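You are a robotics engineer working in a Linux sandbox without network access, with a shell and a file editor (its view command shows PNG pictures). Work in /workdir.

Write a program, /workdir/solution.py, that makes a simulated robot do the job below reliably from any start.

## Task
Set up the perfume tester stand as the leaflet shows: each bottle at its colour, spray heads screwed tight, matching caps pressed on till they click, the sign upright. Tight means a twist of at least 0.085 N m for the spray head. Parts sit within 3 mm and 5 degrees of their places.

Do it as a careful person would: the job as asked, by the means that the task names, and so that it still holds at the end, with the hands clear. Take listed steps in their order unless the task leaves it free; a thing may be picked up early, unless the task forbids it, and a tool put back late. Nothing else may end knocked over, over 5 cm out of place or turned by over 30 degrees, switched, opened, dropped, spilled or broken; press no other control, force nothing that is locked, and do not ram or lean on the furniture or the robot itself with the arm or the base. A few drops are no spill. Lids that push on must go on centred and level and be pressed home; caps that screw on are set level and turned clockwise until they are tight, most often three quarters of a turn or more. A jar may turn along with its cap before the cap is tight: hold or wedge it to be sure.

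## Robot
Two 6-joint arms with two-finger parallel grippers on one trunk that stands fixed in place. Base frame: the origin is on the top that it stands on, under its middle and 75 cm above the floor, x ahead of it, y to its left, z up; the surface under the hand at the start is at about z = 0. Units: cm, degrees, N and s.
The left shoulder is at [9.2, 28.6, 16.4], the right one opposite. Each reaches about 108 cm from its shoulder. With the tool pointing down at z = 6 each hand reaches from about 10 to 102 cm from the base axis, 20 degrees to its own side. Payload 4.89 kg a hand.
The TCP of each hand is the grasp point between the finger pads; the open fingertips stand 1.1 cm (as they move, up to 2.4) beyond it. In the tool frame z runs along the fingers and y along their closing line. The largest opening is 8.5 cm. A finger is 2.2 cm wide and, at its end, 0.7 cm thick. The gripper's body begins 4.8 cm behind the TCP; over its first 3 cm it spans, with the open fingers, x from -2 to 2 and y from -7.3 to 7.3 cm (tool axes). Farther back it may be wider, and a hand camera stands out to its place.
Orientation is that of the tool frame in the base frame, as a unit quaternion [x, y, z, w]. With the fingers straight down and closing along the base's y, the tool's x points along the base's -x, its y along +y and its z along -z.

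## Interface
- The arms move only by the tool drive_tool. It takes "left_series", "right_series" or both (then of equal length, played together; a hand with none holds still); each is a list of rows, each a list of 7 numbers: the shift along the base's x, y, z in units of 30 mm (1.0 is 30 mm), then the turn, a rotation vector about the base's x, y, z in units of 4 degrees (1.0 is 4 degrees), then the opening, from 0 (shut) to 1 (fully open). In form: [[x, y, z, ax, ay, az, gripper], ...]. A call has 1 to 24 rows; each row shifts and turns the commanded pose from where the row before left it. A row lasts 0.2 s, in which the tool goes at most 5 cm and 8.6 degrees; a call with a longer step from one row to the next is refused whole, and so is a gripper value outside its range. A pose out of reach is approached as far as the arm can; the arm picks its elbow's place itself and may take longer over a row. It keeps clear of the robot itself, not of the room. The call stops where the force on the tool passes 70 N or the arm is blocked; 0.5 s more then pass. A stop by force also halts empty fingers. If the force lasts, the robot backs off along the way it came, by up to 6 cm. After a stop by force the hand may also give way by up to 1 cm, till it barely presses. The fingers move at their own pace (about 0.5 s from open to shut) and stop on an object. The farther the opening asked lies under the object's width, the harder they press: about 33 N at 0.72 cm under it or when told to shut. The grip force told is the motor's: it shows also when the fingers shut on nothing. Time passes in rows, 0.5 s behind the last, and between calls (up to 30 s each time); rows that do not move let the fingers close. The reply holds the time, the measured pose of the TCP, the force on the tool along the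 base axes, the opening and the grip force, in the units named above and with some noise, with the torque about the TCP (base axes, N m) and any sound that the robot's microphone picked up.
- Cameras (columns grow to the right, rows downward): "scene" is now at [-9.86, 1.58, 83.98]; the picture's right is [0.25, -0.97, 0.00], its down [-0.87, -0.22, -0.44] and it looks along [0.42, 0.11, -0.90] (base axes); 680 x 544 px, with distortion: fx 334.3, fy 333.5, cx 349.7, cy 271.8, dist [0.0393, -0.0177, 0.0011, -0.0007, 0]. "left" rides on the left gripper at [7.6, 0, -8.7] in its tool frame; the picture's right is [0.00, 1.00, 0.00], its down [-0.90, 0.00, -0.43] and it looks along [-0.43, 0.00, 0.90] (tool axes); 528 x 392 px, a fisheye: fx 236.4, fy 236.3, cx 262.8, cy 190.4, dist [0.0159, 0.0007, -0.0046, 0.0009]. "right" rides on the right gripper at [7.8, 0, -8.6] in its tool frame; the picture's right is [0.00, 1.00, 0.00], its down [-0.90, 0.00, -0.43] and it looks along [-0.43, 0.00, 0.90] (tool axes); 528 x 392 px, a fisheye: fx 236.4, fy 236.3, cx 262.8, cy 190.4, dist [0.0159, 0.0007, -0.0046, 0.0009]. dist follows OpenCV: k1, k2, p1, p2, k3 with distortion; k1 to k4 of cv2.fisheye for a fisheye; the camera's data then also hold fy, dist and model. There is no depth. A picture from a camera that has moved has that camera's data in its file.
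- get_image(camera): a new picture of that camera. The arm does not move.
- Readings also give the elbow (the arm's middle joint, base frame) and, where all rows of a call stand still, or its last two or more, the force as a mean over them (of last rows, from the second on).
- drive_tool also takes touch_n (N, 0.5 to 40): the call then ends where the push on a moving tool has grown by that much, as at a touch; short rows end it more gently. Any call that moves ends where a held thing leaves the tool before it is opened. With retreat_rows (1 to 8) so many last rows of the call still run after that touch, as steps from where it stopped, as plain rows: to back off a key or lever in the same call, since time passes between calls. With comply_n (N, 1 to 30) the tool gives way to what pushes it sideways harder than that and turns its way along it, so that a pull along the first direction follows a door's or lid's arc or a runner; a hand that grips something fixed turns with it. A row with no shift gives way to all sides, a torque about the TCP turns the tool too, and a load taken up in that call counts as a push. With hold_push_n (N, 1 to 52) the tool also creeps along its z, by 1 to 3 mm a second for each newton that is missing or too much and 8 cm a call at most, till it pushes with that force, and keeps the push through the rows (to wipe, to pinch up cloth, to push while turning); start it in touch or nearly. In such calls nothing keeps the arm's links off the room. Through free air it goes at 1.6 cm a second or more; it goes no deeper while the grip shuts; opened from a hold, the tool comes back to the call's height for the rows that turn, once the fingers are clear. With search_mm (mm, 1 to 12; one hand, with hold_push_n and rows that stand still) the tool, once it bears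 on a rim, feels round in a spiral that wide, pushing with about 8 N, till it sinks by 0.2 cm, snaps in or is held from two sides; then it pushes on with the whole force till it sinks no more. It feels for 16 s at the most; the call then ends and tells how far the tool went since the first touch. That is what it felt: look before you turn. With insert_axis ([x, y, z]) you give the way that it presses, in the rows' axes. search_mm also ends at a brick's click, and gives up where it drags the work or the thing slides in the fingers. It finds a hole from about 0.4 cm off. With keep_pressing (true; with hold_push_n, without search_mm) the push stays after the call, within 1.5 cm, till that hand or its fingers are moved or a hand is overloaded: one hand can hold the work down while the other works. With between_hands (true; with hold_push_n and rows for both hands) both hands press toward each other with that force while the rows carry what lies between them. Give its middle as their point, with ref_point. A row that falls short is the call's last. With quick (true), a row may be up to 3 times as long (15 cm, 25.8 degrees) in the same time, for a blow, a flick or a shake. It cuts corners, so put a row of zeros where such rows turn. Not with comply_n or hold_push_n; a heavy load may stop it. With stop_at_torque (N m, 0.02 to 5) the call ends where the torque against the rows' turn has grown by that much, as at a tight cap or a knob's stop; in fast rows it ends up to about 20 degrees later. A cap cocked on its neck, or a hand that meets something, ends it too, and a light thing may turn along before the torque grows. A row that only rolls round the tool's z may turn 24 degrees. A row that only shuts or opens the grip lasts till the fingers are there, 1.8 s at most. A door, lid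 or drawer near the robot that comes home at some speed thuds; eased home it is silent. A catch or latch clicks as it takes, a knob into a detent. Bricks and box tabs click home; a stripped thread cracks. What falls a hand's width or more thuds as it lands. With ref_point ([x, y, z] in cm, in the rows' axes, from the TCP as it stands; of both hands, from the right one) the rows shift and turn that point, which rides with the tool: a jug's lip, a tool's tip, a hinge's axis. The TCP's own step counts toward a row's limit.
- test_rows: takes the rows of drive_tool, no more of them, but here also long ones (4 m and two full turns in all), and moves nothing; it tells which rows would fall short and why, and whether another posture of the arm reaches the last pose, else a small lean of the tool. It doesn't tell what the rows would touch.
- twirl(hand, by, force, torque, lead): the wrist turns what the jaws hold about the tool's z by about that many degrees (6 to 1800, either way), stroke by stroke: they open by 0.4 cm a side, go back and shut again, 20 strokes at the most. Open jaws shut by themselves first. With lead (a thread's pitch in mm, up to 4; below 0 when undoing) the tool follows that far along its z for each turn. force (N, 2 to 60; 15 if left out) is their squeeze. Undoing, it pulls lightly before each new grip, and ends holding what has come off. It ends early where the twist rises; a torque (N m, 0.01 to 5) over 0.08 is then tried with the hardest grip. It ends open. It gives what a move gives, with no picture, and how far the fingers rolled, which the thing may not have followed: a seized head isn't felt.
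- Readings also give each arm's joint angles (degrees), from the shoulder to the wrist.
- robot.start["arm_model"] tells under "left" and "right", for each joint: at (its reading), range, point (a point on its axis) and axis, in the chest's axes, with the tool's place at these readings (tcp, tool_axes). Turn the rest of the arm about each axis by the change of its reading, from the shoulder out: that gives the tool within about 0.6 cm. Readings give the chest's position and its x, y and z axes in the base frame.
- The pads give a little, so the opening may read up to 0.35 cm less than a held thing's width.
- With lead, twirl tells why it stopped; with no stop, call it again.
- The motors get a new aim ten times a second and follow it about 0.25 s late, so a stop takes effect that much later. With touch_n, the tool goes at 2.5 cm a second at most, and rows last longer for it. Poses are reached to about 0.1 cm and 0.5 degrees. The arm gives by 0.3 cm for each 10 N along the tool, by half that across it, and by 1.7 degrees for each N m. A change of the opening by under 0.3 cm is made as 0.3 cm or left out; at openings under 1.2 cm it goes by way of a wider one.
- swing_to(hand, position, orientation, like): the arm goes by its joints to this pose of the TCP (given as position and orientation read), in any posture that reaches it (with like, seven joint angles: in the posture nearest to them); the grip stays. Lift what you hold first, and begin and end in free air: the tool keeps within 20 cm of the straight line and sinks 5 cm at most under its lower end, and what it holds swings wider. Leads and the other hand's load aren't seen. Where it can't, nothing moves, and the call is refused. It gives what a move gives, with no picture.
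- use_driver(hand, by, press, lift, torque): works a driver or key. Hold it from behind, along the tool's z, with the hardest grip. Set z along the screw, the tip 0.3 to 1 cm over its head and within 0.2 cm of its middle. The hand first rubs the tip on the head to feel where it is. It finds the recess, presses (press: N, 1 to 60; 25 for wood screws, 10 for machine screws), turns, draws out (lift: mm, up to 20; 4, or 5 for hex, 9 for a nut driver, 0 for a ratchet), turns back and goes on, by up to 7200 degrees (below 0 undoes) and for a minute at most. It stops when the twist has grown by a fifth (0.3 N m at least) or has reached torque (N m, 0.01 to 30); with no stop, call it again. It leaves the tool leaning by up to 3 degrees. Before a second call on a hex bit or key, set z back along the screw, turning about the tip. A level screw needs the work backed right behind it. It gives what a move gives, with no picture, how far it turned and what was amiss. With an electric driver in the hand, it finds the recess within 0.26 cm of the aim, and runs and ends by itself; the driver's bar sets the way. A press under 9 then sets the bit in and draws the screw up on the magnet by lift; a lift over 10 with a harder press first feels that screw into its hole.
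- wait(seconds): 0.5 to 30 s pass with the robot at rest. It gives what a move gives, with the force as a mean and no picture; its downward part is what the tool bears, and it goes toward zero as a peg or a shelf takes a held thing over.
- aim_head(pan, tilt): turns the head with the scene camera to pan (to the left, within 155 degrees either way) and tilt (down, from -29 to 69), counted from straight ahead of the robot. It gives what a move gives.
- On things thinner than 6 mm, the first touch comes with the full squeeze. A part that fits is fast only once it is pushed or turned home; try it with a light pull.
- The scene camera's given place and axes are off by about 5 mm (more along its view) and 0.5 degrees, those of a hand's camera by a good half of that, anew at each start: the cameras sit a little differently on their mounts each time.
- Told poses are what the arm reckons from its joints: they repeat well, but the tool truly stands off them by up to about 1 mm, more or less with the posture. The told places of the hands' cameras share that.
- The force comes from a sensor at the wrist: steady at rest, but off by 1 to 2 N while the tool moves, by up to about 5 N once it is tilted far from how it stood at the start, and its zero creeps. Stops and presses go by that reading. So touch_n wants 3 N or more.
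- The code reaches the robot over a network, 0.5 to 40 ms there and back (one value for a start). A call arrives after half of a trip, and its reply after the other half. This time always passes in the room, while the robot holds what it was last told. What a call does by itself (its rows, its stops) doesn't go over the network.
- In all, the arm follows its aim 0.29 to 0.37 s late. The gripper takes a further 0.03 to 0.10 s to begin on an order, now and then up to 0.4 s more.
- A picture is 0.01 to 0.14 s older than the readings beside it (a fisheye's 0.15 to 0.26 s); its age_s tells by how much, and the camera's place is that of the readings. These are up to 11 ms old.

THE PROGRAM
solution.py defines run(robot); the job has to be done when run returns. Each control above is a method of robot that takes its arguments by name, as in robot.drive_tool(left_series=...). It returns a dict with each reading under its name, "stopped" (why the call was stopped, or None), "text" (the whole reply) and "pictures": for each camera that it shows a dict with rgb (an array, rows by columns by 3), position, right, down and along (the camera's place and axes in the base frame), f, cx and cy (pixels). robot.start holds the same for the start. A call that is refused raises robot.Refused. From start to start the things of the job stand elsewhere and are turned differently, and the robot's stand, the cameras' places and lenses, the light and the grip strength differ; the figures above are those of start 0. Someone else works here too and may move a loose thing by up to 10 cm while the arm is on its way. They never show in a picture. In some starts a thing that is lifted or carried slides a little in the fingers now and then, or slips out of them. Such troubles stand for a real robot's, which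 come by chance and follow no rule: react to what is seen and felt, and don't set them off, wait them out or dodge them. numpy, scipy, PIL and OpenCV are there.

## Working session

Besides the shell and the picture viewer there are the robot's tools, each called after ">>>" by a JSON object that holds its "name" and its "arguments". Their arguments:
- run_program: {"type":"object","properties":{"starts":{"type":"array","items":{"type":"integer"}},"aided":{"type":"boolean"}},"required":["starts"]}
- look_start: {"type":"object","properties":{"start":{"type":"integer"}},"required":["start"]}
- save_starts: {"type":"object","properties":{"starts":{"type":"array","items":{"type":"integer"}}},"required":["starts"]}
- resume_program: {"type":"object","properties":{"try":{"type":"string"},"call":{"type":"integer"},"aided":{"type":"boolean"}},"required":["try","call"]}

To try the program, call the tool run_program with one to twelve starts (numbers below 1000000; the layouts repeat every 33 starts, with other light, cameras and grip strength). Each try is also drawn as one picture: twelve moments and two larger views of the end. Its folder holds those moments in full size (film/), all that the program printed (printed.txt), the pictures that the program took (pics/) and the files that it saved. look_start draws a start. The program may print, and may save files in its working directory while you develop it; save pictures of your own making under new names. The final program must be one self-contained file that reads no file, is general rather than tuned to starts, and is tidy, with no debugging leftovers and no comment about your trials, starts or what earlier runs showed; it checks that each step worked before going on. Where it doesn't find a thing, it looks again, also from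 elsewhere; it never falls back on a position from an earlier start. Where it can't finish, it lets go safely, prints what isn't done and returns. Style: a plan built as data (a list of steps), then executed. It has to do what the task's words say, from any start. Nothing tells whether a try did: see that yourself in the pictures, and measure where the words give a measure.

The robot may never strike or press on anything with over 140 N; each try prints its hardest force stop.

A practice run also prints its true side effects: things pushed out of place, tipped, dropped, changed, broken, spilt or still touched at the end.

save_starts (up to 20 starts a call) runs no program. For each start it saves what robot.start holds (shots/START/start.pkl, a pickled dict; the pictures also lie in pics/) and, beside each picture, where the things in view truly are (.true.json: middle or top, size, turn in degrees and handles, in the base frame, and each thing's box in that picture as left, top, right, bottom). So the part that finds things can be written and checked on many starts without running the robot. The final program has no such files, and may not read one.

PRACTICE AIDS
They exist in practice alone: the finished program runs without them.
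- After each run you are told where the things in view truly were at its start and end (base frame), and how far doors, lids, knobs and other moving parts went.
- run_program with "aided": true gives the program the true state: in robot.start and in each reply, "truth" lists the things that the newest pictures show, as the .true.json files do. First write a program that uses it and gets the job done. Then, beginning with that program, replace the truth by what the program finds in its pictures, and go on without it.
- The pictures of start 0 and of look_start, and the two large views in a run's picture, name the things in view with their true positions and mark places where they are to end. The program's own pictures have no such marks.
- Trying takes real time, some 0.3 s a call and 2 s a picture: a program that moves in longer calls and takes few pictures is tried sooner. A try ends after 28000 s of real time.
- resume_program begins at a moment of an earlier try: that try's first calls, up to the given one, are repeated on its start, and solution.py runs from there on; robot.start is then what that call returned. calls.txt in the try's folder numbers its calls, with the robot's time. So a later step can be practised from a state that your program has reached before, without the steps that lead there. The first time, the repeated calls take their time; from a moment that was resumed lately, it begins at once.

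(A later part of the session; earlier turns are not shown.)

```bash
cd /workdir && ls src dev && cat src/p1_geometry.py src/p2_shapes.py
```

```text
dev:
base0.py
base1.py
base2.py
build.sh
cam0.py
data.py
exp6.py
layouts.py
lib.py
m1.py
m2.py
m3.py
meas.py
mont.py
par.pkl
par2.pkl
par3.pkl
show.py
survey_prog.py
t_find.py
t_parts.py
t_self.py

src:
p1_geometry.py
p2_shapes.py
p3_views.py
p4_finding.py
p5_arm.py
"""Sets up the perfume tester stand: bottles, spray heads, caps and sign, in the leaflet's order.

The hand cameras find every thing by fitting its outline to the pictures.  A small planner picks
grasps and routes that keep clear of all that was seen; parts that lie awkwardly are first moved
or stood up.  Lengths are in cm, angles in degrees, and poses are 4 x 4 matrices in the base frame.
"""
from dataclasses import dataclass
from functools import lru_cache
from itertools import product

import cv2
import numpy as np
from scipy import ndimage
from scipy.spatial.transform import Rotation

X, Y, Z = np.eye(3)


class Setback(Exception):
    """A move or a check went wrong; the step can be tried again after a new look."""


# ---------------------------------------------------------------------------------- poses

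def unit(vectors):
    return vectors / (np.linalg.norm(vectors, axis=-1, keepdims=True) + 1e-12)


def shift(*offset):
    pose = np.eye(4)
    pose[:3, 3] = np.ravel(offset)
    return pose


def turn(axis, degrees):
    pose = np.eye(4)
    pose[:3, :3] = Rotation.from_rotvec(unit(np.asarray(axis, float)) * degrees, degrees=True).as_matrix()
    return pose


def turn_about(point, axis, degrees):
    return shift(point) @ turn(axis, degrees) @ shift(-np.asarray(point))


def turn_onto(source, target):
    """The shortest turn that takes one direction onto another."""
    axis = np.cross(source, target)
    return turn(axis if np.linalg.norm(axis) > 1e-9 else X, angle_between(source, target))


def inverse(pose):
    return np.linalg.inv(pose)


def to_world(pose, points):
    return points @ np.swapaxes(pose[..., :3, :3], -1, -2) + (pose[..., None, :3, 3] if pose.ndim > 2 else pose[:3, 3])


def to_local(pose, points):
    return (points - pose[:3, 3]) @ pose[:3, :3]


def angle_between(a, b):
    return np.degrees(np.arccos(np.clip((unit(a) * unit(b)).sum(-1), -1, 1)))


def turn_between(a, b):
    """The rotation vector, in the base frame, that takes pose a to pose b."""
    return Rotation.from_matrix(b[..., :3, :3] @ np.swapaxes(a[..., :3, :3], -1, -2)).as_rotvec(degrees=True)


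def tilt(pose):
    return angle_between(pose[..., :3, 2], Z)


def heading(vector):
    return np.degrees(np.arctan2(vector[1], vector[0]))


def pointing_down(position, yaw=0.0):
    """A tool pose with the fingers down; at yaw 0 the camera is on the side of the robot."""
    return shift(position) @ turn(Z, yaw) @ turn(Y, 180)


# ---------------------------------------------------------------------------------- shapes

COLOURS = ("pink", "yellow", "blue", "green")
BOTTLE_WIDTH, BOTTLE_SHOULDER, BOTTLE_HEIGHT = 3.6, 6.23, 7.6
CAP_WIDTH, CAP_HEIGHT = 3.27, 3.8
COLLAR_WIDTH, COLLAR_FOOT, COLLAR_TOP, HEAD_HEIGHT = 2.36, 4.57, 6.23, 7.6
SIGN_WIDTH, SIGN_THICKNESS, SIGN_HEIGHT = 12.0, 0.5, 15.0
STAND_TOP, POCKET_FLOOR, SLOT_FLOOR = 3.6, 1.2, 1.6
POCKET_PITCH, POCKET_ROW, LABEL_ROW, SLOT_ROW = 6.4, -1.2, -4.5, 4.4
BOARD_TOP, RACK_ROW, RACK_TOP, RACK_PITCH = 0.8, 4.3, 5.8, 7.2
HOLDER_ROW, HOLDER_MIDDLE, HOLDER_TOP = 10.5, 7.0, 2.6


class Shape:
    """Solids to keep clear of and edge samples to find in pictures, in a thing's own frame.

    An edge sample has a point, a tangent, the normals of its two faces, a radius of rounding, the
    direction that leaves its paint, and the name of that paint ("own" is the thing's colour).
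    """

    def __init__(self):
        self.solids, self._samples = [], []

    def edge(self, points, tangent, faces, outward, paint, radius=0.0):
        vectors = [np.broadcast_to(np.asarray(v, float), points.shape) for v in (points, tangent, *faces, outward)]
        self._samples.append((*vectors, np.full(len(points), radius), np.full(len(points), paint, object)))

    def line(self, a, b, faces, outward, paint, radius=0.0, spacing=0.45):
        count = int(np.clip(np.linalg.norm(b - a) / spacing, 1, 16))
        steps = (np.arange(count) + 0.5) / count
        self.edge(a + (b - a) * (0.04 + 0.92 * steps)[:, None], unit(b - a), faces, outward, paint, radius)

    def ring(self, centre, radius, paint, up=Z, rounding=0.0, flat=False):
        angles = np.linspace(0, 2 * np.pi, int(np.clip(16 * radius, 4, 24)), endpoint=False)
        radial = np.outer(np.cos(angles), X) + np.outer(np.sin(angles), Y)
        faces, outward = ((up, up), radial) if flat else ((up, radial), up + radial)
        self.edge(centre + radial * (radius - rounding) - up * rounding, np.cross(Z, radial), faces, outward, paint, rounding)

    def patch(self, centre, u, v, paint):
        normal = unit(np.cross(u, v))
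        for side, along in ((u, v), (-u, v), (v, u), (-v, u)):
            self.line(centre + side - along, centre + side + along, (normal, normal), unit(side), paint)

    def box(self, low, high, paint, rounding=0.0):
        centre, half = np.add(high, low) / 2, np.subtract(high, low) / 2
        self.solids.append((False, centre, half))
        for k, a, b in product(range(3), (1, -1), (1, -1)):
            along, first, second = np.roll(np.eye(3), -k, axis=0) * [[1], [a], [b]]
            middle, reach = centre + (first + second) * (half - rounding), along * (half - rounding)
            self.line(middle - reach, middle + reach, (first, second), first + second, paint, rounding)

    def cylinder(self, low, high, radius, paint, ends=(-1, 1), rounding=0.0):
        self.solids.append((True, Z * (low + high) / 2, np.array([radius, radius, (high - low) / 2])))
        for side in (1, -1):
            self.line(Z * low, Z * high, (0 * Z, 0 * Z), side * X, paint, side * radius, spacing=0.3)
        for end in ends:
            self.ring(Z * (high if end > 0 else low), radius, paint, Z * end, rounding if end > 0 else 0.0)

    def finished(self):
        (self.points, self.tangents, self.first, self.second, self.outward,
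         self.radii, self.paints) = (np.concatenate(column) for column in zip(*self._samples))
        corners = np.array([c + s * h for _, c, h in self.solids for s in (1, -1)])
        self.centre = (corners.max(0) + corners.min(0)) / 2
        self.reach = np.linalg.norm(corners.max(0) - self.centre)
        return self

    def distance(self, points):
        """Signed distance from points of the own frame to the solids."""
        nearest = np.inf
        for is_round, centre, half in self.solids:
            x, y, z = np.moveaxis(np.abs(points - centre), -1, 0)
            gaps = (np.hypot(x, y) - half[0], z - half[2]) if is_round else (x - half[0], y - half[1], z - half[2])
            outside = np.sqrt(sum(np.maximum(gap, 0) ** 2 for gap in gaps))
            nearest = np.minimum(nearest, outside + np.minimum(np.maximum.reduce(gaps), 0))
        return nearest

    def depth(self, eye, ways, grow):
        """How far each ray from the eye goes till it meets the solids, grown by so much."""
        nearest, ways = np.full(len(ways), np.inf), ways + 1e-9
        for is_round, centre, half in self.solids:
            start, half = eye - centre, half + grow
            a, b = (-half - start) / ways, (half - start) / ways
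            enter, leave = np.minimum(a, b).max(1), np.maximum(a, b).min(1)
            if is_round:
                square, mixed = (ways[:, :2] ** 2).sum(1), ways[:, :2] @ start[:2]
                root = np.sqrt(np.maximum(mixed ** 2 - square * (start[:2] @ start[:2] - half[0] ** 2), 0))
                enter, leave = np.maximum(enter, (-mixed - root) / square), np.minimum(leave, (root - mixed) / square)
            nearest = np.where((leave > enter) & (enter > 0), np.minimum(nearest, enter), nearest)
        return nearest

    def outline(self, eye):
        """The edge samples that face the eye: their numbers, points and ways out of their paint."""
        sight = eye - self.points
        across = np.cross(self.tangents, sight)
        span, length = np.linalg.norm(across, axis=1), np.linalg.norm(sight, axis=1)
        limb = ~self.first.any(1)
        toward = unit(np.cross(across, self.tangents))
        across = unit(across) * np.sign(np.where(limb, self.radii, (across * self.outward).sum(1)))[:, None]
        radii = np.abs(self.radii)[:, None]
        points = self.points + radii * unit(across + toward * radii / span[:, None])
        first, second = ((sight * face).sum(1) / length for face in (self.first, self.second))
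        flat = (self.first == self.second).all(1)
        shown = limb | (np.maximum(first, second) > 0.2) & (flat | (first * second < 0) | (self.radii == 0))
        crease = ~flat & (np.minimum(first, second) > 0)
        chosen = np.flatnonzero(shown & (span > 0.3 * length))
        return chosen, points[chosen], across[chosen], crease[chosen]


def pocket_x(colour):
    return (COLOURS.index(colour) - 1.5) * POCKET_PITCH


def bottle_shape():
    shape, half = Shape(), BOTTLE_WIDTH / 2
    shape.box((-half, -half, 0), (half, half, BOTTLE_SHOULDER), "own", rounding=0.32)
    shape.cylinder(BOTTLE_SHOULDER, BOTTLE_HEIGHT, 0.88, "own", ends=(1,), rounding=0.05)
    shape.ring(Z * BOTTLE_HEIGHT, 0.57, "dark", flat=True)
    for face in (X, -X, Y, -Y):
        shape.patch(face * half + Z * 4.25, np.cross(Z, face) * 1.41, Z * 1.13, "white")
    return shape.finished()


def cap_shape():
    shape = Shape()
    shape.cylinder(0, CAP_HEIGHT, CAP_WIDTH / 2, "own", rounding=0.19)
    return shape.finished()


def head_shape():
    shape = Shape()
    shape.cylinder(0, COLLAR_FOOT, 0.16, "grey", ends=(-1,))
    shape.cylinder(COLLAR_FOOT, COLLAR_TOP, COLLAR_WIDTH / 2, "grey")
    shape.cylinder(COLLAR_TOP, HEAD_HEIGHT, 0.69, "grey", ends=(1,), rounding=0.07)
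    return shape.finished()


def sign_shape():
    shape, half = Shape(), np.array([SIGN_WIDTH, SIGN_THICKNESS, 0]) / 2
    shape.box(-half, half + Z * SIGN_HEIGHT, "grey")
    for face in (Y, -Y):
        shape.patch(face * half + Z * 13.53, np.cross(Z, face) * 5.77, Z * 1.25, "dark")
    return shape.finished()


def stand_shape():
    shape = Shape()
    shape.box((-13.5, -5.8, 0), (13.5, 5.8, STAND_TOP), "grey")
    for colour in COLOURS:
        shape.patch(np.array([pocket_x(colour), POCKET_ROW, STAND_TOP]), X * 1.87, Y * 1.87, "any")
        shape.patch(np.array([pocket_x(colour), LABEL_ROW, STAND_TOP]), X * 2.49, Y * 0.89, colour)
    shape.patch(np.array([0, SLOT_ROW, STAND_TOP]), X * 6.05, Y * 0.29, "dark")
    return shape.finished()


def board_shape():
    shape = Shape()
    shape.box((-12.5, -14.5, 0), (12.5, 14.5, BOARD_TOP), "wood")
    shape.box((RACK_ROW - 1.3, -13.5, BOARD_TOP), (RACK_ROW + 1.3, 13.5, RACK_TOP), "any")
    shape.box((HOLDER_ROW - 1.1, HOLDER_MIDDLE - 7, BOARD_TOP), (HOLDER_ROW + 1.1, HOLDER_MIDDLE + 7, HOLDER_TOP), "any")
    for k in range(4):
        shape.ring(np.array([RACK_ROW, (k - 1.5) * RACK_PITCH, RACK_TOP]), 0.41, "dark", flat=True)
    return shape.finished()


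def mast_shape():
    shape = Shape()
    shape.cylinder(0, 90, 6.0, "dark")
    return shape.finished()


SHAPES = {"bottle": bottle_shape(), "cap": cap_shape(), "head": head_shape(), "sign": sign_shape(),
          "stand": stand_shape(), "board": board_shape(), "mast": mast_shape()}


@dataclass(eq=False)
class Thing:
    """Something in the room.  Its frame has z along its axis and the origin in the middle of its foot."""
    kind: str
    pose: np.ndarray
    colour: str = None

    @property
    def shape(self):
        return SHAPES[self.kind]

    @property
    def centre(self):
        return to_world(self.pose, self.shape.centre)

    @property
    def axis(self):
        return self.pose[:3, 2]

    def paint_numbers(self, samples):
        return np.array([PAINTS.index(self.colour if name == "own" else name) for name in self.shape.paints[samples]])

    def at(self, pose):
        return Thing(self.kind, pose, self.colour)

    def distance(self, points):
        return self.shape.distance(to_local(self.pose, points))

    def depth(self, eye, ways, grow):
        depths, sight = np.full(len(ways), np.inf), self.centre - eye
        near = np.flatnonzero(sight @ sight - (ways @ sight) ** 2 < (self.shape.reach + grow) ** 2)
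        if len(near):
            depths[near] = self.shape.depth(to_local(self.pose, eye), ways[near] @ self.pose[:3, :3], grow)
        return depths

    def __str__(self):
        name = "spray head" if self.kind == "head" else self.kind
        return f"{self.colour} {name}" if self.colour else name


@lru_cache
def hull_points(kind):
    """Points on the surface of a part, to keep it clear of other things while it is carried."""
    points = []
    for is_round, centre, half in SHAPES[kind].solids:
        axes = [np.linspace(-1, 1, int(np.ceil(2 * h / 1.3)) + 1) for h in half]
        if is_round:
            grid = [(np.cos(a), np.sin(a), z) for a in np.arange(8) * np.pi / 4 for z in axes[2]]
        else:
            grid = [p for p in product(*axes) if np.abs(p).max() == 1]
        points.append(centre + half * np.array(grid))
    return np.concatenate(points)
```

```bash
cd /workdir && cat src/p3_views.py src/p4_finding.py
```

```text
# ---------------------------------------------------------------------------------- pictures

HUES = {"pink": (292, 362, 0.12), "yellow": (43, 75, 0.15), "blue": (178, 228, 0.18), "green": (95, 168, 0.15),
        "wood": (12, 43, 0.2), "cloth": (238, 284, 0.2)}
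PAINTS = (*HUES, "grey", "white", "dark", "any")
CLOTH_TINT = np.array([0.70, 0.58, 1.0])


def ramp(values, low, high):
    return np.clip((values - low) / (high - low), 0, 1)


def paint_maps(rgb):
    """How well each pixel shows each of PAINTS, with the colour cast taken from the table cloth."""
    hue, saturation, value = cv2.split(cv2.cvtColor(rgb, cv2.COLOR_RGB2HSV))
    cloth = (np.abs(hue - 262) < 24) & (saturation > 0.28) & (value > 0.3) & (value < 0.97)
    if cloth.sum() > 2000:
        gains = CLOTH_TINT / np.median(rgb[cloth] / rgb[cloth][:, 2:], axis=0)
        gains = (gains / gains.max()).astype(np.float32)
        rgb = rgb * (gains + (1 - gains) * rgb ** 8)
    hue, saturation, value = cv2.split(cv2.cvtColor(cv2.GaussianBlur(rgb, (0, 0), 0.6), cv2.COLOR_RGB2HSV))
    lit, glare = ramp(value, 0.08, 0.16), 0.45 * ramp(rgb.min(2), 0.8, 0.95)
    hue -= 11 * (hue < 70) * ramp(rgb[..., 0], 0.9, 0.98) * ramp(-saturation, -0.6, -0.4)  # overexposed wood turns yellow
    maps = [ramp((high - low) / 2 - np.abs((hue - (high + low) / 2 + 180) % 360 - 180), -3, 3)
            * ramp(saturation, pale, pale + 0.12) * lit for low, high, pale in HUES.values()]
    maps[:len(COLOURS)] = np.maximum(maps[:len(COLOURS)], glare)
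    return np.array(maps + [ramp(-saturation, -0.32, -0.14) * lit, 2 * rgb.min(2), -2 * rgb.max(2), 0 * hue])


def nudge(values):
    """The pose that shifts by the first three values and turns by the last three."""
    pose = shift(values[:3])
    pose[:3, :3] = Rotation.from_rotvec(values[3:], degrees=True).as_matrix()
    return pose


def sample(image, pixels, method=cv2.INTER_LINEAR):
    return cv2.remap(image, pixels.astype(np.float32), None, method, borderMode=cv2.BORDER_REPLICATE)


class View:
    """A picture of a hand's fisheye camera.  The hand's mount corrects the camera's told pose."""

    def __init__(self, picture, hand):
        self.hand, self.told = hand, shift(picture["position"])
        self.told[:3, :3] = np.column_stack([picture["right"], picture["down"], picture["along"]])
        self.focal, self.middle = np.array([picture["f"], picture["fy"]]), np.array([picture["cx"], picture["cy"]])
        self.lens = [*picture["dist"][::-1], 1]
        self.rgb = picture["rgb"].astype(np.float32) / 255
        self.paints = paint_maps(self.rgb)
        self.clear = self.clear_of_gripper()

    @property
    def pose(self):
        return self.told @ nudge(self.hand.mount)

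    def project(self, points, pose=None):
        local = to_local(self.pose if pose is None else pose, points)
        off_axis = np.hypot(local[..., :1], local[..., 1:2]) + 1e-9
        angle = np.arctan2(off_axis, local[..., 2:])
        bent = angle * np.polyval(self.lens, np.minimum(angle, 1.2) ** 2)
        return self.middle + self.focal * local[..., :2] * bent / off_axis

    def clear_of_gripper(self):
        """The pixels inside the lens's circle that the gripper doesn't cover."""
        balls = gripper_balls(round(self.hand.width, 1))
        centres = to_world(self.hand.pose, balls[:, :3])
        ahead = to_local(self.pose, centres)[:, 2] > 2.5
        sizes = self.focal[0] * np.maximum(balls[:, 3], 0.1) / np.linalg.norm(centres - self.pose[:3, 3], axis=1)
        covered, clear = np.zeros((2, *self.rgb.shape[:2]), np.uint8)
        for pixel, size in zip(self.project(centres[ahead]), sizes[ahead]):
            cv2.circle(covered, pixel.round().astype(int), int(size) + 2, 1, -1)
        cv2.circle(clear, self.middle.astype(int), int(1.06 * self.focal[0]), 1, -1)
        clear[cv2.morphologyEx(np.maximum.accumulate(covered), cv2.MORPH_CLOSE, np.ones((13, 13))) > 0] = 0
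        return cv2.erode(clear, np.ones((5, 5)), borderValue=0) > 0

    def shows(self, points, things, grow=0.1):
        """Which points are in the picture with none of the things in front, and at which pixels."""
        pose = self.pose
        pixels, eye = self.project(points, pose), pose[:3, 3]
        columns, rows = np.clip(pixels.round(), 0, np.array(self.clear.shape[::-1]) - 1).astype(int).T
        shown = self.clear[rows, columns]
        sight = points[shown] - eye
        ways, lengths = unit(sight), np.linalg.norm(sight, axis=1)
        shown[shown] = np.all([thing.depth(eye, ways, grow) > lengths - 0.5 for thing in things], axis=0)
        return shown, rows, columns

    def edges(self, thing, others, reach):
        """Looks for the thing's edges up to so many pixels from where they should be.

        Gives the samples' points in the thing's frame, their normals in the picture, and how far
        along these an edge of the right paint lies (NaN where there is none).
        """
        pose, shape = self.pose, thing.shape
        eye = to_local(thing.pose, pose[:3, 3])
        chosen, local, outward, crease = shape.outline(eye)
        keep = self.shows(to_world(thing.pose, local), [other for other in others if other is not thing])[0]
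        keep &= shape.depth(eye, unit(local - eye), -0.1) > np.linalg.norm(local - eye, axis=1) - 0.1
        chosen, local, outward, crease = chosen[keep], local[keep], outward[keep], crease[keep]
        if len(local) < 2:
            return np.zeros((0, 3)), np.zeros((0, 2)), np.zeros(0)
        pixels, ahead, outside = self.project(to_world(thing.pose, local + 0.02 * np.array(
            [0 * local, shape.tangents[chosen], outward])).reshape(3, -1, 3), pose)
        normals = unit(ahead - pixels)[:, ::-1] * (1, -1)
        normals *= np.sign(((outside - pixels) * normals).sum(1))[:, None]
        steps = np.arange(-reach - 2, reach + 2.1, 0.5)
        probes = pixels[:, None] + normals[:, None] * steps[:, None]
        colours = sample(self.rgb, probes, cv2.INTER_CUBIC)
        contrast = np.linalg.norm(colours[:, 2:] - colours[:, :-2], axis=2)
        before, peak, after = contrast[:, 2:-4], contrast[:, 3:-3], contrast[:, 4:-2]
        numbers = thing.paint_numbers(chosen)
        paint = sample(self.paints.reshape(-1, self.paints.shape[2]), probes + np.outer(numbers, (0, len(self.rgb)))[:, None])
        leaves = ramp(paint[:, 1:-7] - paint[:, 7:-1], 0.05, 0.4)
        leaves[crease | (numbers == PAINTS.index("any"))] = 1
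        merit = np.sqrt(peak) * leaves * (peak >= before) * (peak > after) * (peak > 0.03) / (1 + (steps[4:-4] / reach) ** 2)
        best = np.arange(len(local)), merit.argmax(1)
        offsets = steps[4:-4][best[1]] + 0.25 * (before - after)[best] / (before - 2 * peak + after - 1e-9)[best]
        return local, normals, np.where(merit[best] > 0, offsets, np.nan)

    def support(self, thing, others):
        """For each edge sample in view, how well the picture bears it out (0 to 1)."""
        return np.nan_to_num(np.exp(-(self.edges(thing, others, 2)[2] / 1.1) ** 2))


# ---------------------------------------------------------------------------------- fitting

FREE = (1, 1, 1, 15, 15, 15)
SLIDING = (1, 1, 0, 0, 0, 15)
RESTING = (1, 1, 0.05, 1, 1, 15)
IN_GRIP = (0.6, 0.03, 0.6, 0.25, 10, 0.5)
MOUNT = (0.4, 0.4, 0.6, 0.4, 0.4, 0.4)


def fit(views, things, others, spread, reaches=(5, 3, 2), axes=None, with_mount=False):
    """Moves the things, and if asked the camera's mount, so that their edges meet those in the views.

    The spread tells how far a thing may be off along and about the given axes (the base's by default).
    """
    hand, others = views[0].hand, [*others, *(thing for thing in things if thing not in others)]
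    frames = [shift(thing.centre) for thing in things]
    for frame in frames:
        frame[:3, :3] = np.eye(3) if axes is None else axes[:3, :3]
    origins, mount = [inverse(frame) @ thing.pose for frame, thing in zip(frames, things)], hand.mount
    scale = np.concatenate([np.multiply(MOUNT, with_mount), np.tile(spread, len(things))])
    basis = np.diag(scale)[scale > 0]

    def apply(state):
        values = (state @ basis).reshape(-1, 6)
        hand.mount = mount + values[0]
        for thing, frame, origin, value in zip(things, frames, origins, values[1:]):
            thing.pose = frame @ nudge(value) @ origin

    def positions(state):
        apply(state)
        return np.concatenate([(view.project(to_world(thing.pose, local)) * normals).sum(1)
                               for view, thing, local, normals, _ in matches])

    state = np.zeros(len(basis))
    for reach in reaches:
        matches = [(view, thing, *view.edges(thing, others, reach)) for view in views for thing in things]
        offsets = np.concatenate([match[-1] for match in matches])
        found = np.isfinite(offsets)
        now = positions(state)
        slopes = np.array([positions(state + 1e-3 * axis) - now for axis in np.eye(len(state))]).T[found] / 1e-3
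        offsets, step = offsets[found], 0 * state
        for tolerance in reach * np.array([1, 0.6, 0.4, 0.3, 0.3]):
            weighted = slopes.T / (1 + ((offsets - slopes @ step) / tolerance) ** 2)
            step = np.linalg.solve(weighted @ slopes + np.eye(len(state)), weighted @ offsets - state)
        state = state + step
        apply(state)


def support(views, thing, others):
    """The share of the thing's edges that the views bear out; few edges in view count against it."""
    shares = np.concatenate([view.support(thing, others) for view in views])
    return shares.sum() / (len(shares) + 8)


# ---------------------------------------------------------------------------------- finding

LANDMARKS = {  # kind: the paint, place and size of a blob that gives it away
    "stand": ("green", (pocket_x("green"), LABEL_ROW, STAND_TOP), 0.9), "board": ("wood", (0, 0, BOARD_TOP), 7.0),
    "bottle": ("own", (0, 0, 3.6), 1.2), "cap": ("own", (0, 0, 2.0), 1.1), "head": ("grey", (0, 0, 5.9), 0.7)}
FIXTURES = ("stand", "board")


class Space:
    """A grid over the table whose cells hold how well the views agree on each paint there."""

    def __init__(self, views, known, step, height):
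        eyes = np.array([view.pose[:2, 3] for view in views])
        self.views, self.step, self.low = views, step, np.append(eyes.min(0) - 26, step / 2)
        axes = [np.arange(low, high, step) for low, high in zip(self.low, (*eyes.max(0) + 26, height))]
        self.cells = np.stack(np.meshgrid(*axes, indexing="ij"), axis=-1)
        points = self.cells.reshape(-1, 3)
        votes, self.counts = np.zeros((PAINTS.index("grey") + 1, len(points)), np.float32), np.zeros(len(points), np.float32)
        for view in views:
            shown, rows, columns = view.shows(points, known)
            votes[:, shown] += view.paints[:len(votes), rows[shown], columns[shown]]
            self.counts += shown
        self.agreement = (votes / (self.counts + 0.7)).reshape(-1, *self.cells.shape[:3])

    def read(self, paints, points):
        indices = np.clip(((points - self.low) / self.step).round().astype(int), 0, np.array(self.cells.shape[:3]) - 1)
        return self.agreement[(paints, *np.moveaxis(indices, -1, 0))]

    def blobs(self, paint, size, level=None):
        """The middles of blobs of this paint, the clearest first; with a level, only at that height."""
        layers = slice(None) if level is None else slice(int(level / self.step), int(level / self.step) + 1)
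        field, cells = self.agreement[PAINTS.index(paint)][:, :, layers], self.cells[:, :, layers]
        narrow, wide = (ndimage.gaussian_filter(field, np.multiply(sigmas, size / self.step)) for sigmas in ((0.8, 0.8, 0.8), (2, 2, 0.8)))
        contrast = narrow - wide
        peaks = (contrast == ndimage.maximum_filter(contrast, 2 * int(1.3 * size / self.step) + 1)) & (contrast > 0.07)
        return cells[peaks][np.argsort(-contrast[peaks])]

    def likeness(self, thing, poses):
        """For each pose, how much more of the thing's paint lies just inside its edges than just outside."""
        shape = thing.shape
        samples = np.flatnonzero(thing.paint_numbers(slice(None)) < len(self.agreement))
        samples = samples[::len(samples) // 70 + 1]
        paints, outward = thing.paint_numbers(samples), unit(shape.outward[samples])
        surface = shape.points[samples] + np.abs(shape.radii[samples, None]) * outward
        inside, outside = (to_world(poses, surface + outward * self.step * depth) for depth in (-0.6, 1.6))
        sunk = np.maximum(-inside[..., 2].min(1), 0)
        return (self.read(paints, inside) - 0.7 * self.read(paints, outside)).mean(1) - 0.3 * sunk

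    def guesses(self, thing, blob, count=2500, keep=3):
        """The few likeliest and clearly different poses of the thing with its landmark near the blob."""
        random, (_, landmark, size) = np.random.default_rng(0), LANDMARKS[thing.kind]
        loose = thing.kind not in FIXTURES
        angles = random.uniform(0, 360, (count, 3))
        angles[:, 1] = loose * np.choose(np.arange(count) % 4, [0, 90, 90, angles[:, 1] / 2])
        angles[angles[:, 1] == 90, 2] = 0
        turns = Rotation.from_euler("ZXZ", angles, degrees=True)
        spread = np.array([1, 1, 1.5 * loose]) * np.clip(0.5 * size, 0.8 * self.step, 3)
        places = np.append(blob[:2], blob[2] if loose else landmark[2]) + random.normal(size=(count, 3)) * spread

        def rated(turns, places):
            poses = np.tile(np.eye(4), (len(places), 1, 1))
            poses[:, :3, :3], poses[:, :3, 3] = turns.as_matrix(), places - turns.apply(landmark)
            return self.likeness(thing, poses), poses

        ratings, poses = rated(turns, places)
        for _ in range(keep):
            best = ratings.argmax()
            turned, place, telling = turns[best], places[best], poses[:, :3, 2 if loose else 0]
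            ratings[angle_between(telling, telling[best]) < 40] = -1
            for share in (0.8, 0.4, 0.2):
                tries = (Rotation.from_rotvec(random.normal(size=(150, 3)) * (0, 0, 10 * share), degrees=True) * turned,
                         place + random.normal(size=(150, 3)) * spread * share)
                rating, nearby = rated(*tries)
                turned, place = (choices[rating.argmax()] for choices in tries)
            yield rating.max(), thing.at(nearby[rating.argmax()])


def overlaps(thing, others):
    """Whether the thing reaches well into one of the others.  A head's tube may be in a hole."""
    points = hull_points(thing.kind)
    points = to_world(thing.pose, points[points[:, 2] > COLLAR_FOOT] if thing.kind == "head" else points)
    return any(other.distance(points).min() < -0.6 for other in others if other is not thing)


def find(space, kind, colour, known, count=1):
    """Up to so many things of this kind that aren't known yet, the best borne out first."""
    paint, landmark, size = LANDMARKS[kind]
    blobs = space.blobs(colour if paint == "own" else paint, size, landmark[2] if kind in FIXTURES else None)
    blobs = [blob for blob in blobs[:60] if all(thing.distance(blob) > 0.2 for thing in known)][:4 + 4 * count]
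    guesses = [guess for blob in blobs for guess in space.guesses(Thing(kind, None, colour), blob)]
    guesses.sort(key=lambda guess: -guess[0])
    rated = []
    for _, thing in [guess for guess in guesses if not overlaps(guess[1], known)][:2 + 5 * count]:
        if kind in FIXTURES:
            fit(space.views, [thing], known, SLIDING, (8, 5, 4))
        else:
            fit(space.views, [thing], known, FREE, (4, 3, 2, 2))
        rated.append((support(space.views, thing, known), thing))
    found = []
    for rating, thing in sorted(rated, key=lambda pair: -pair[0]):
        thing.rating = rating
        if not overlaps(thing, known + found) and all(np.linalg.norm(thing.centre - other.centre) > 1 for other in found):
            found.append(thing)
    return found
```

```bash
cd /workdir && cat src/p5_arm.py dev/data.py dev/t_parts.py dev/build.sh dev/survey_prog.py
```

```text
# ---------------------------------------------------------------------------------- arm model

FULL_OPENING = 8.5
SELF_GAP = 3.0
ROW_SHIFT, ROW_TURN = 4.0, 7.5


def fingertip(width):
    """How far beyond the TCP the fingertips stand at this opening; they travel on an arc."""
    return np.sqrt(5.75 ** 2 - (width / 2 - 0.57) ** 2) - 3.3


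def between(a, b, count):
    return [np.add(a, np.subtract(b, a) * step) for step in np.linspace(0, 1, count)]


@lru_cache
def gripper_balls(width):
    """Rows of (x, y, z, radius) in the tool frame that cover the gripper and its camera."""
    half, tip = width / 2, fingertip(width)
    swing = np.arctan2(tip + 3.3, half - 0.57) - np.radians(49.9)
    crank = (3.06 + 3.15 * np.cos(swing) + 0.4 * np.sin(swing), -8.35 + 3.15 * np.sin(swing) - 0.4 * np.cos(swing))
    finger = [(x, half + y, tip - z, 0) for x, y, z in product((-1.1, -0.37, 0.37, 1.1), (0, 0.75), (0, 0.7, 1.6, 2.6, 3.7))]
    finger += [(x, half + 1.0, tip - z, 0.36) for x, z in product((-0.4, 0.4), (0.9, 1.8, 2.7, 3.6))]
    for x in (-0.8, 0.8):
        finger += between((x, half + 0.75, tip - 4.35, 0.6), (x, half + 1.7, tip - 4.5, 0.6), 2)
        finger += between((x, half + 2.5, tip - 4.8, 0.7), (x, *crank, 0.8), 5)
        finger += between((1.85 * x, 1.32, -7.6, 0.55), (1.85 * x, 0.75 * half + 0.9, tip - 5.9, 0.55), 4)
    finger += [(0, 2.7, -8.2, 1.6), (0, 1.0, -6.3, 1.6), (-4.8, 1.0, -9.0, 1.1), (-4.8, 1.0, -11.0, 1.1),
               (7.3, 0.7, -9.7, 1.3), (8.4, 0.7, -9.0, 1.2), (8.8, 0.7, -10.2, 1.3), (5.2, 0.4, -11.4, 0.8)]
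    body = [(2.9 * np.cos(a), 2.9 * np.sin(a), -11.0, 1.0) for a in np.arange(12) * np.pi / 6]
    body += [(0, 0, -z, 3.95) for z in (13.5, 16, 18.5, 21)]
    return np.vstack([finger, np.multiply(finger, (1, -1, 1, 1)), body])


def balls_along(a, b, radius, count):
    """Balls along the line from a to b, for many such lines at once."""
    centres = a[:, None] + (b - a)[:, None] * np.linspace(0, 1, count)[:, None]
    return np.concatenate([centres, np.full((len(a), count, 1), radius)], axis=2)


def gap_to_rod(balls, a, b, radius):
    """The smallest gap between each set of balls and its rod from a to b."""
    offsets, rod = balls[..., :3] - a[:, None], (b - a)[:, None]
    along = np.clip((offsets * rod).sum(-1) / (rod ** 2).sum(-1), 0, 1)
    return (np.linalg.norm(offsets - along[..., None] * rod, axis=-1) - balls[..., 3]).min(1) - radius


class Arm:
    """Closed-form kinematics of one arm, elbow up, for many tool poses at once."""

    def __init__(self, name, start):
        model = start["arm_model"][name]
        base, shoulder, _, elbow, wrist, fork, flange = np.array(model["point"])
        across, roll = np.array(model["axis"])[[1, 5]]
        self.side = 1 if name == "left" else -1
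        self.base = base + start["chest position"]
        self.limits = np.delete(np.array(model["range"]), 2, axis=0)
        self.upper, self.fore = (np.linalg.norm(np.cross(link, across)) for link in (elbow - shoulder, wrist - elbow))
        self.offset, self.link = abs((fork - base) @ across), abs((flange - fork) @ roll)
        self.tool = np.linalg.norm(np.cross(model["tcp"] - fork, roll))

    def solve(self, poses):
        """Joint angles (NaN out of reach), and the directions and points that lay the arm out."""
        tool_x, tool_z = poses[:, :3, 0], poses[:, :3, 2]
        wrist = poses[:, :3, 3] - self.tool * tool_z - self.base
        with np.errstate(invalid="ignore"):
            bearing = np.arctan2(wrist[:, 1], wrist[:, 0]) + self.side * np.arcsin(self.offset / np.hypot(*wrist[:, :2].T))
            ahead = np.outer(np.cos(bearing), X) + np.outer(np.sin(bearing), Y)
            across = np.cross(Z, ahead)
            link = unit(np.cross(tool_z, across))
            fork = wrist - self.link * link
            out, up = (fork * ahead).sum(1), fork[:, 2]
            bend = np.arccos((out ** 2 + up ** 2 - self.upper ** 2 - self.fore ** 2) / (2 * self.upper * self.fore))
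        lean = np.arctan2(out, up) - np.arctan2(self.fore * np.sin(bend), self.upper + self.fore * np.cos(bend))
        joints = np.degrees(np.stack([
            -self.side * bearing, lean, bend, lean + bend + np.arctan2(link[:, 2], (link * ahead).sum(1)),
            np.pi / 2 + self.side * np.arcsin(np.clip((tool_z * across).sum(1), -1, 1)),
            self.side * np.arctan2((np.cross(link, tool_x) * tool_z).sum(1), -(link * tool_x).sum(1))], axis=1))
        elbow = self.upper * (ahead * np.sin(lean)[:, None] + np.outer(np.cos(lean), Z))
        return joints, -self.side * across, self.base + elbow, self.base + fork, self.base + wrist

    def joints(self, poses):
        return self.solve(poses)[0]

    def body(self, poses, width):
        """Balls that cover gripper and arm at each pose, and whether the arm can take that pose."""
        joints, inward, elbow, fork, wrist = self.solve(poses)
        base, local = np.broadcast_to(self.base, elbow.shape), gripper_balls(round(width, 1))
        gripper = np.concatenate([to_world(poses, local[:, :3]), np.broadcast_to(local[:, 3:], (len(poses), len(local), 1))], axis=2)
        knuckle, shoulder = fork - self.offset * inward, base + 13.8 * inward
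        wrists = np.concatenate([balls_along(knuckle - inward, fork, 4.5, 5), balls_along(fork, wrist, 4.5, 4),
                                 balls_along(wrist, wrist - 2 * poses[:, :3, 2], 4.5, 2)], axis=1)
        rods = [(base - 14 * Z, base + 2 * Z, 6.5, 4), (base + 4 * inward, base + 15.8 * inward, 6.2, 4),
                (shoulder, elbow + 13.8 * inward, 5.2, 10), (elbow + 2 * inward, elbow + 14 * inward, 6.0, 4),
                (elbow, knuckle, 4.3, 10)]
        bulk = gripper[:, local[:, 3] > 0.65]
        gaps = [gap_to_rod(np.concatenate([bulk, wrists], axis=1), *rod[:3]) for rod in rods[:3]]
        gaps.append(gap_to_rod(bulk, *rods[4][:3]) + 1.0)
        usable = ((joints > self.limits[:, 0] + 4) & (joints < self.limits[:, 1] - 3)).all(1)
        usable &= (joints[:, 2] > 12) & (np.abs(joints[:, 4] - 90) < 68) & (np.min(gaps, axis=0) > SELF_GAP)
        return np.concatenate([gripper, wrists] + [balls_along(*rod) for rod in rods], axis=1), usable

    def glide(self, start, goal):
        """Poses, a row apart, on an arc about the arm's base along which the wrist joints turn evenly."""
        ends = []
        for pose in (start, goal):
            offset, bearing = pose[:3, 3] - self.base, -self.side * self.joints(pose[None])[0, 0]
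            wrist = Rotation.from_matrix((turn(Z, -bearing) @ pose @ turn(Y, 180))[:3, :3]).as_euler("YXZ", degrees=True)
            ends.append([np.radians(heading(offset)), np.hypot(*offset[:2]), offset[2], bearing, *wrist])

        def sample(count):
            steps = np.linspace(*ends, count + 1)
            angle, radius, height = steps[:, :3].T
            poses = np.tile(np.eye(4), (count + 1, 1, 1))
            poses[:, :3, :3] = (Rotation.from_euler("Z", steps[:, 3], degrees=True)
                                * Rotation.from_euler("YXZ", steps[:, 4:], degrees=True)).as_matrix()
            poses[:, :3, 3] = self.base + np.column_stack([radius * np.cos(angle), radius * np.sin(angle), height])
            return poses @ turn(Y, 180)

        probe = sample(24)
        return sample(int(np.ceil(24 * row_lengths(probe[:-1], probe[1:]).max() + 1e-6)))[1:]


def row_lengths(a, b, step=ROW_SHIFT):
    """How many rows it takes from pose a to pose b."""
    return np.maximum(np.linalg.norm(b[..., :3, 3] - a[..., :3, 3], axis=-1) / step,
                      np.linalg.norm(turn_between(a, b), axis=-1) / ROW_TURN)


def straight(start, goal, step=ROW_SHIFT):
    """Poses, a row apart, on the straight way from start to goal."""
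    count = int(np.ceil(row_lengths(start, goal, step) + 1e-6))
    shares = np.arange(1, count + 1)[:, None] / count
    poses = np.tile(start, (count, 1, 1))
    poses[:, :3, :3] = Rotation.from_rotvec(shares * turn_between(start, goal), degrees=True).as_matrix() @ start[:3, :3]
    poses[:, :3, 3] += shares * (goal[:3, 3] - start[:3, 3])
    return poses


import sys,pickle,glob,re; sys.path.insert(0,'/workdir/dev')
import numpy as np
from scipy.spatial.transform import Rotation as Rot
RUNS=sorted(glob.glob('/workdir/runs/010_*')+glob.glob('/workdir/runs/011_*'))
H={'bottle':7.6,'cap':3.8,'head':7.6,'sign':15,'stand':3.6}
def kind_of(n):
    if n=='tester stand': return 'stand',None
    if n=='scent sign': return 'sign',None
    if n=='spray head': return 'head',None
    if n=='tester parts board': return 'board',None
    if n=='tester stand leaflet': return 'leaflet',None
    if n.endswith('tester cap'): return 'cap',n.split()[0]
    if n.endswith(' tester'): return 'bottle',n.split()[0]
    return None,None
def true_pose(t):
    k,c=kind_of(t['name']); P=np.eye(4); ce=np.array(t['centre'],float)
    if k in H:
        P[:3,:3]=Rot.from_euler('ZX',[t['yaw'],t['tilt']],degrees=True).as_matrix(); P[:3,3]=ce-P[:3,2]*H[k]/2
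    else:
        P[:3,:3]=Rot.from_euler('Z',t['yaw']+90,degrees=True).as_matrix(); P[:3,3]=ce*[1,1,0]
    return P
def truths(lists):
    out={}
    for L in lists:
        for t in L or []:
            k,c=kind_of(t['name'])
            if k: out[(k,c,tuple(np.round(t['centre'],0)) if k=='head' else 0)]=(k,c,true_pose(t))
    return list(out.values())
def load(r): return pickle.load(open(r+'/log.pkl','rb'))
class FakeHand:
    def __init__(s): s.mount=np.zeros(6)
def views_of(L,hand=None):
    import lib
    hand=hand or FakeHand(); out=[]
    for l in L:
        hand.pose,hand.width=l[2],l[3]; out.append(lib.View(l[4],hand))
    return out
def draw(v,things,s=2,others=None,crop=None):
    import lib,cv2
    im=cv2.resize((v.rgb[:,:,::-1]*255).astype(np.uint8),None,fx=s,fy=s,interpolation=cv2.INTER_CUBIC)
    for t in things:
        loc,n,o=v.edges(t,others or things,2)
        for q,oo in zip(v.project(lib.to_world(t.pose,loc)),o):
            cv2.circle(im,tuple(int(x) for x in np.round((q+0.5)*s-0.5)),1,(0,0,0) if np.isnan(oo) else ((0,0,255) if abs(oo)<1 else (255,255,0)),-1)
    return im
from t_find import *
def setup(r):
    st,L=load(r); T=truths([l[5] for l in L]); V=views_of(L)
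    sp=Space(V[:-3],[],0.8,4); known=[]
    for k in FIXTURES: known.append(find(sp,k,None,known)[0])
    fit(V,known,known,SLIDING,(8,6,4,3,2,1.5),with_mount=True)
    R=[]
    for lean in (-4,0,4):
        sg=Thing('sign',known[1].pose@shift(HOLDER_ROW,HOLDER_MIDDLE,BOARD_TOP)@turn(Y,lean)@turn(Z,-90)); fit(V,[sg],known,(0.3,1,0.1,1,4,2),(6,4,3,2)); R.append((support(V,sg,known),sg))
    rr,sg=max(R,key=lambda x:x[0]); known.append(sg); sg.rating=rr
    return T,V,known
if __name__=='__main__':
  for r in [RUNS[int(i)] for i in sys.argv[1:]] or RUNS:
    T,V,known=setup(r); t0=time.time(); s=r[-2:]+' sign %.2f/%.1f r%.2f'%(*err(known[2],T)[:2],known[2].rating)
    sp=Space(V[:-3],known,0.4,11); t1=time.time()
    for k in ('bottle','cap'):
        s+='\n  '+k[0]
        for c in COLOURS:
            F=find(sp,k,c,known)
            if not F: s+=' NONE'; continue
            known.append(F[0]); d,a,_=err(F[0],T); a=min(a,180-a) if k=='cap' else a; s+=' %s%.2f/%.1f r%.2f(%.2f)'%('!!' if d>0.4 or a>5 else '',d,a,F[0].rating,F[1].rating if len(F)>1 else 0)
    F=find(sp,'head',None,known,4); s+='\n  h'
    for j,f in enumerate(F[:5]):
        d,a,_=err(f,T); s+=' %s%.2f/%.1f r%.2f'%('!!' if (d>0.4 or a>5) and j<4 else '',d,a,f.rating)
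    print(s,'t %.1f %.1f'%(t1-t0,time.time()-t1))
cd /workdir; cat src/p1_geometry.py src/p2_shapes.py src/p3_views.py $(ls src/p[4-9]*.py) > dev/lib.py

import pickle
def run(robot):
    log=[]; last=[robot.start]; arms={h:Arm(h,robot.start) for h in ('left','right')}
    def pose(h):
        P=shift(last[0][h+'_position']); P[:3,:3]=Rotation.from_quat(last[0][h+'_orientation']).as_matrix(); return P
    def rows(h,poses,g=1.0):
        prev=np.concatenate([pose(h)[None],poses[:-1]])
        return np.hstack([(poses[:,:3,3]-prev[:,:3,3])/3,turn_between(prev,poses)/4,np.full((len(poses),1),g)]).tolist()
    def drive(h,poses):
        R=rows(h,poses)
        for i in range(0,len(R),24):
            last[0]=robot.drive_tool(**{h+'_series':R[i:i+24]})
            if last[0]['stopped']: print('STOP',last[0]['stopped'])
        e=np.linalg.norm(pose(h)[:3,3]-poses[-1][:3,3])
        if e>0.4: print('short',h,e,poses[-1][:3,3])
    def go(h,P,z=None):
        a=pose(h); legs=[]
        if z is not None:
            b=a.copy(); b[2,3]=z; legs.append(straight(a,b)); a=b
        legs+= [arms[h].glide(a,P),P[None]]
        drive(h,np.concatenate(legs))
    def snap(h,tag):
        r=robot.get_image(camera=h); log.append((tag,h,pose(h),last[0][h+'_width'],r['pictures'][h],r.get('truth'))); return r
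    try:
        go('right',pointing_down([6,-82,46],-110),46)
        z=40
        for p,lean in (((40,40,30),22),((40,24,30),22),((40,8,30),22),((40,-12,30),22),((30,-12,28),0),((30,12,28),0),((32,36,28),0)):
            go('left',pointing_down(p)@turn(Y,lean),z); z=None; snap('left','survey')
        st=[t for l in log for t in l[5] if t['name']=='tester stand'][0]; c=np.array(st['centre'])*[1,1,0]
        bearing=heading(c-arms['left'].base)+14
        for yaw,z in ((-90,17),(0,26),(90,17)):
            P=pointing_down(c+Z*z,bearing+yaw)@shift(-4,0,0)
            go('left',P); snap('left','cal')
    finally:
        pickle.dump(({k:v for k,v in robot.start.items() if k!='pictures'},log),open('log.pkl','wb'))
```

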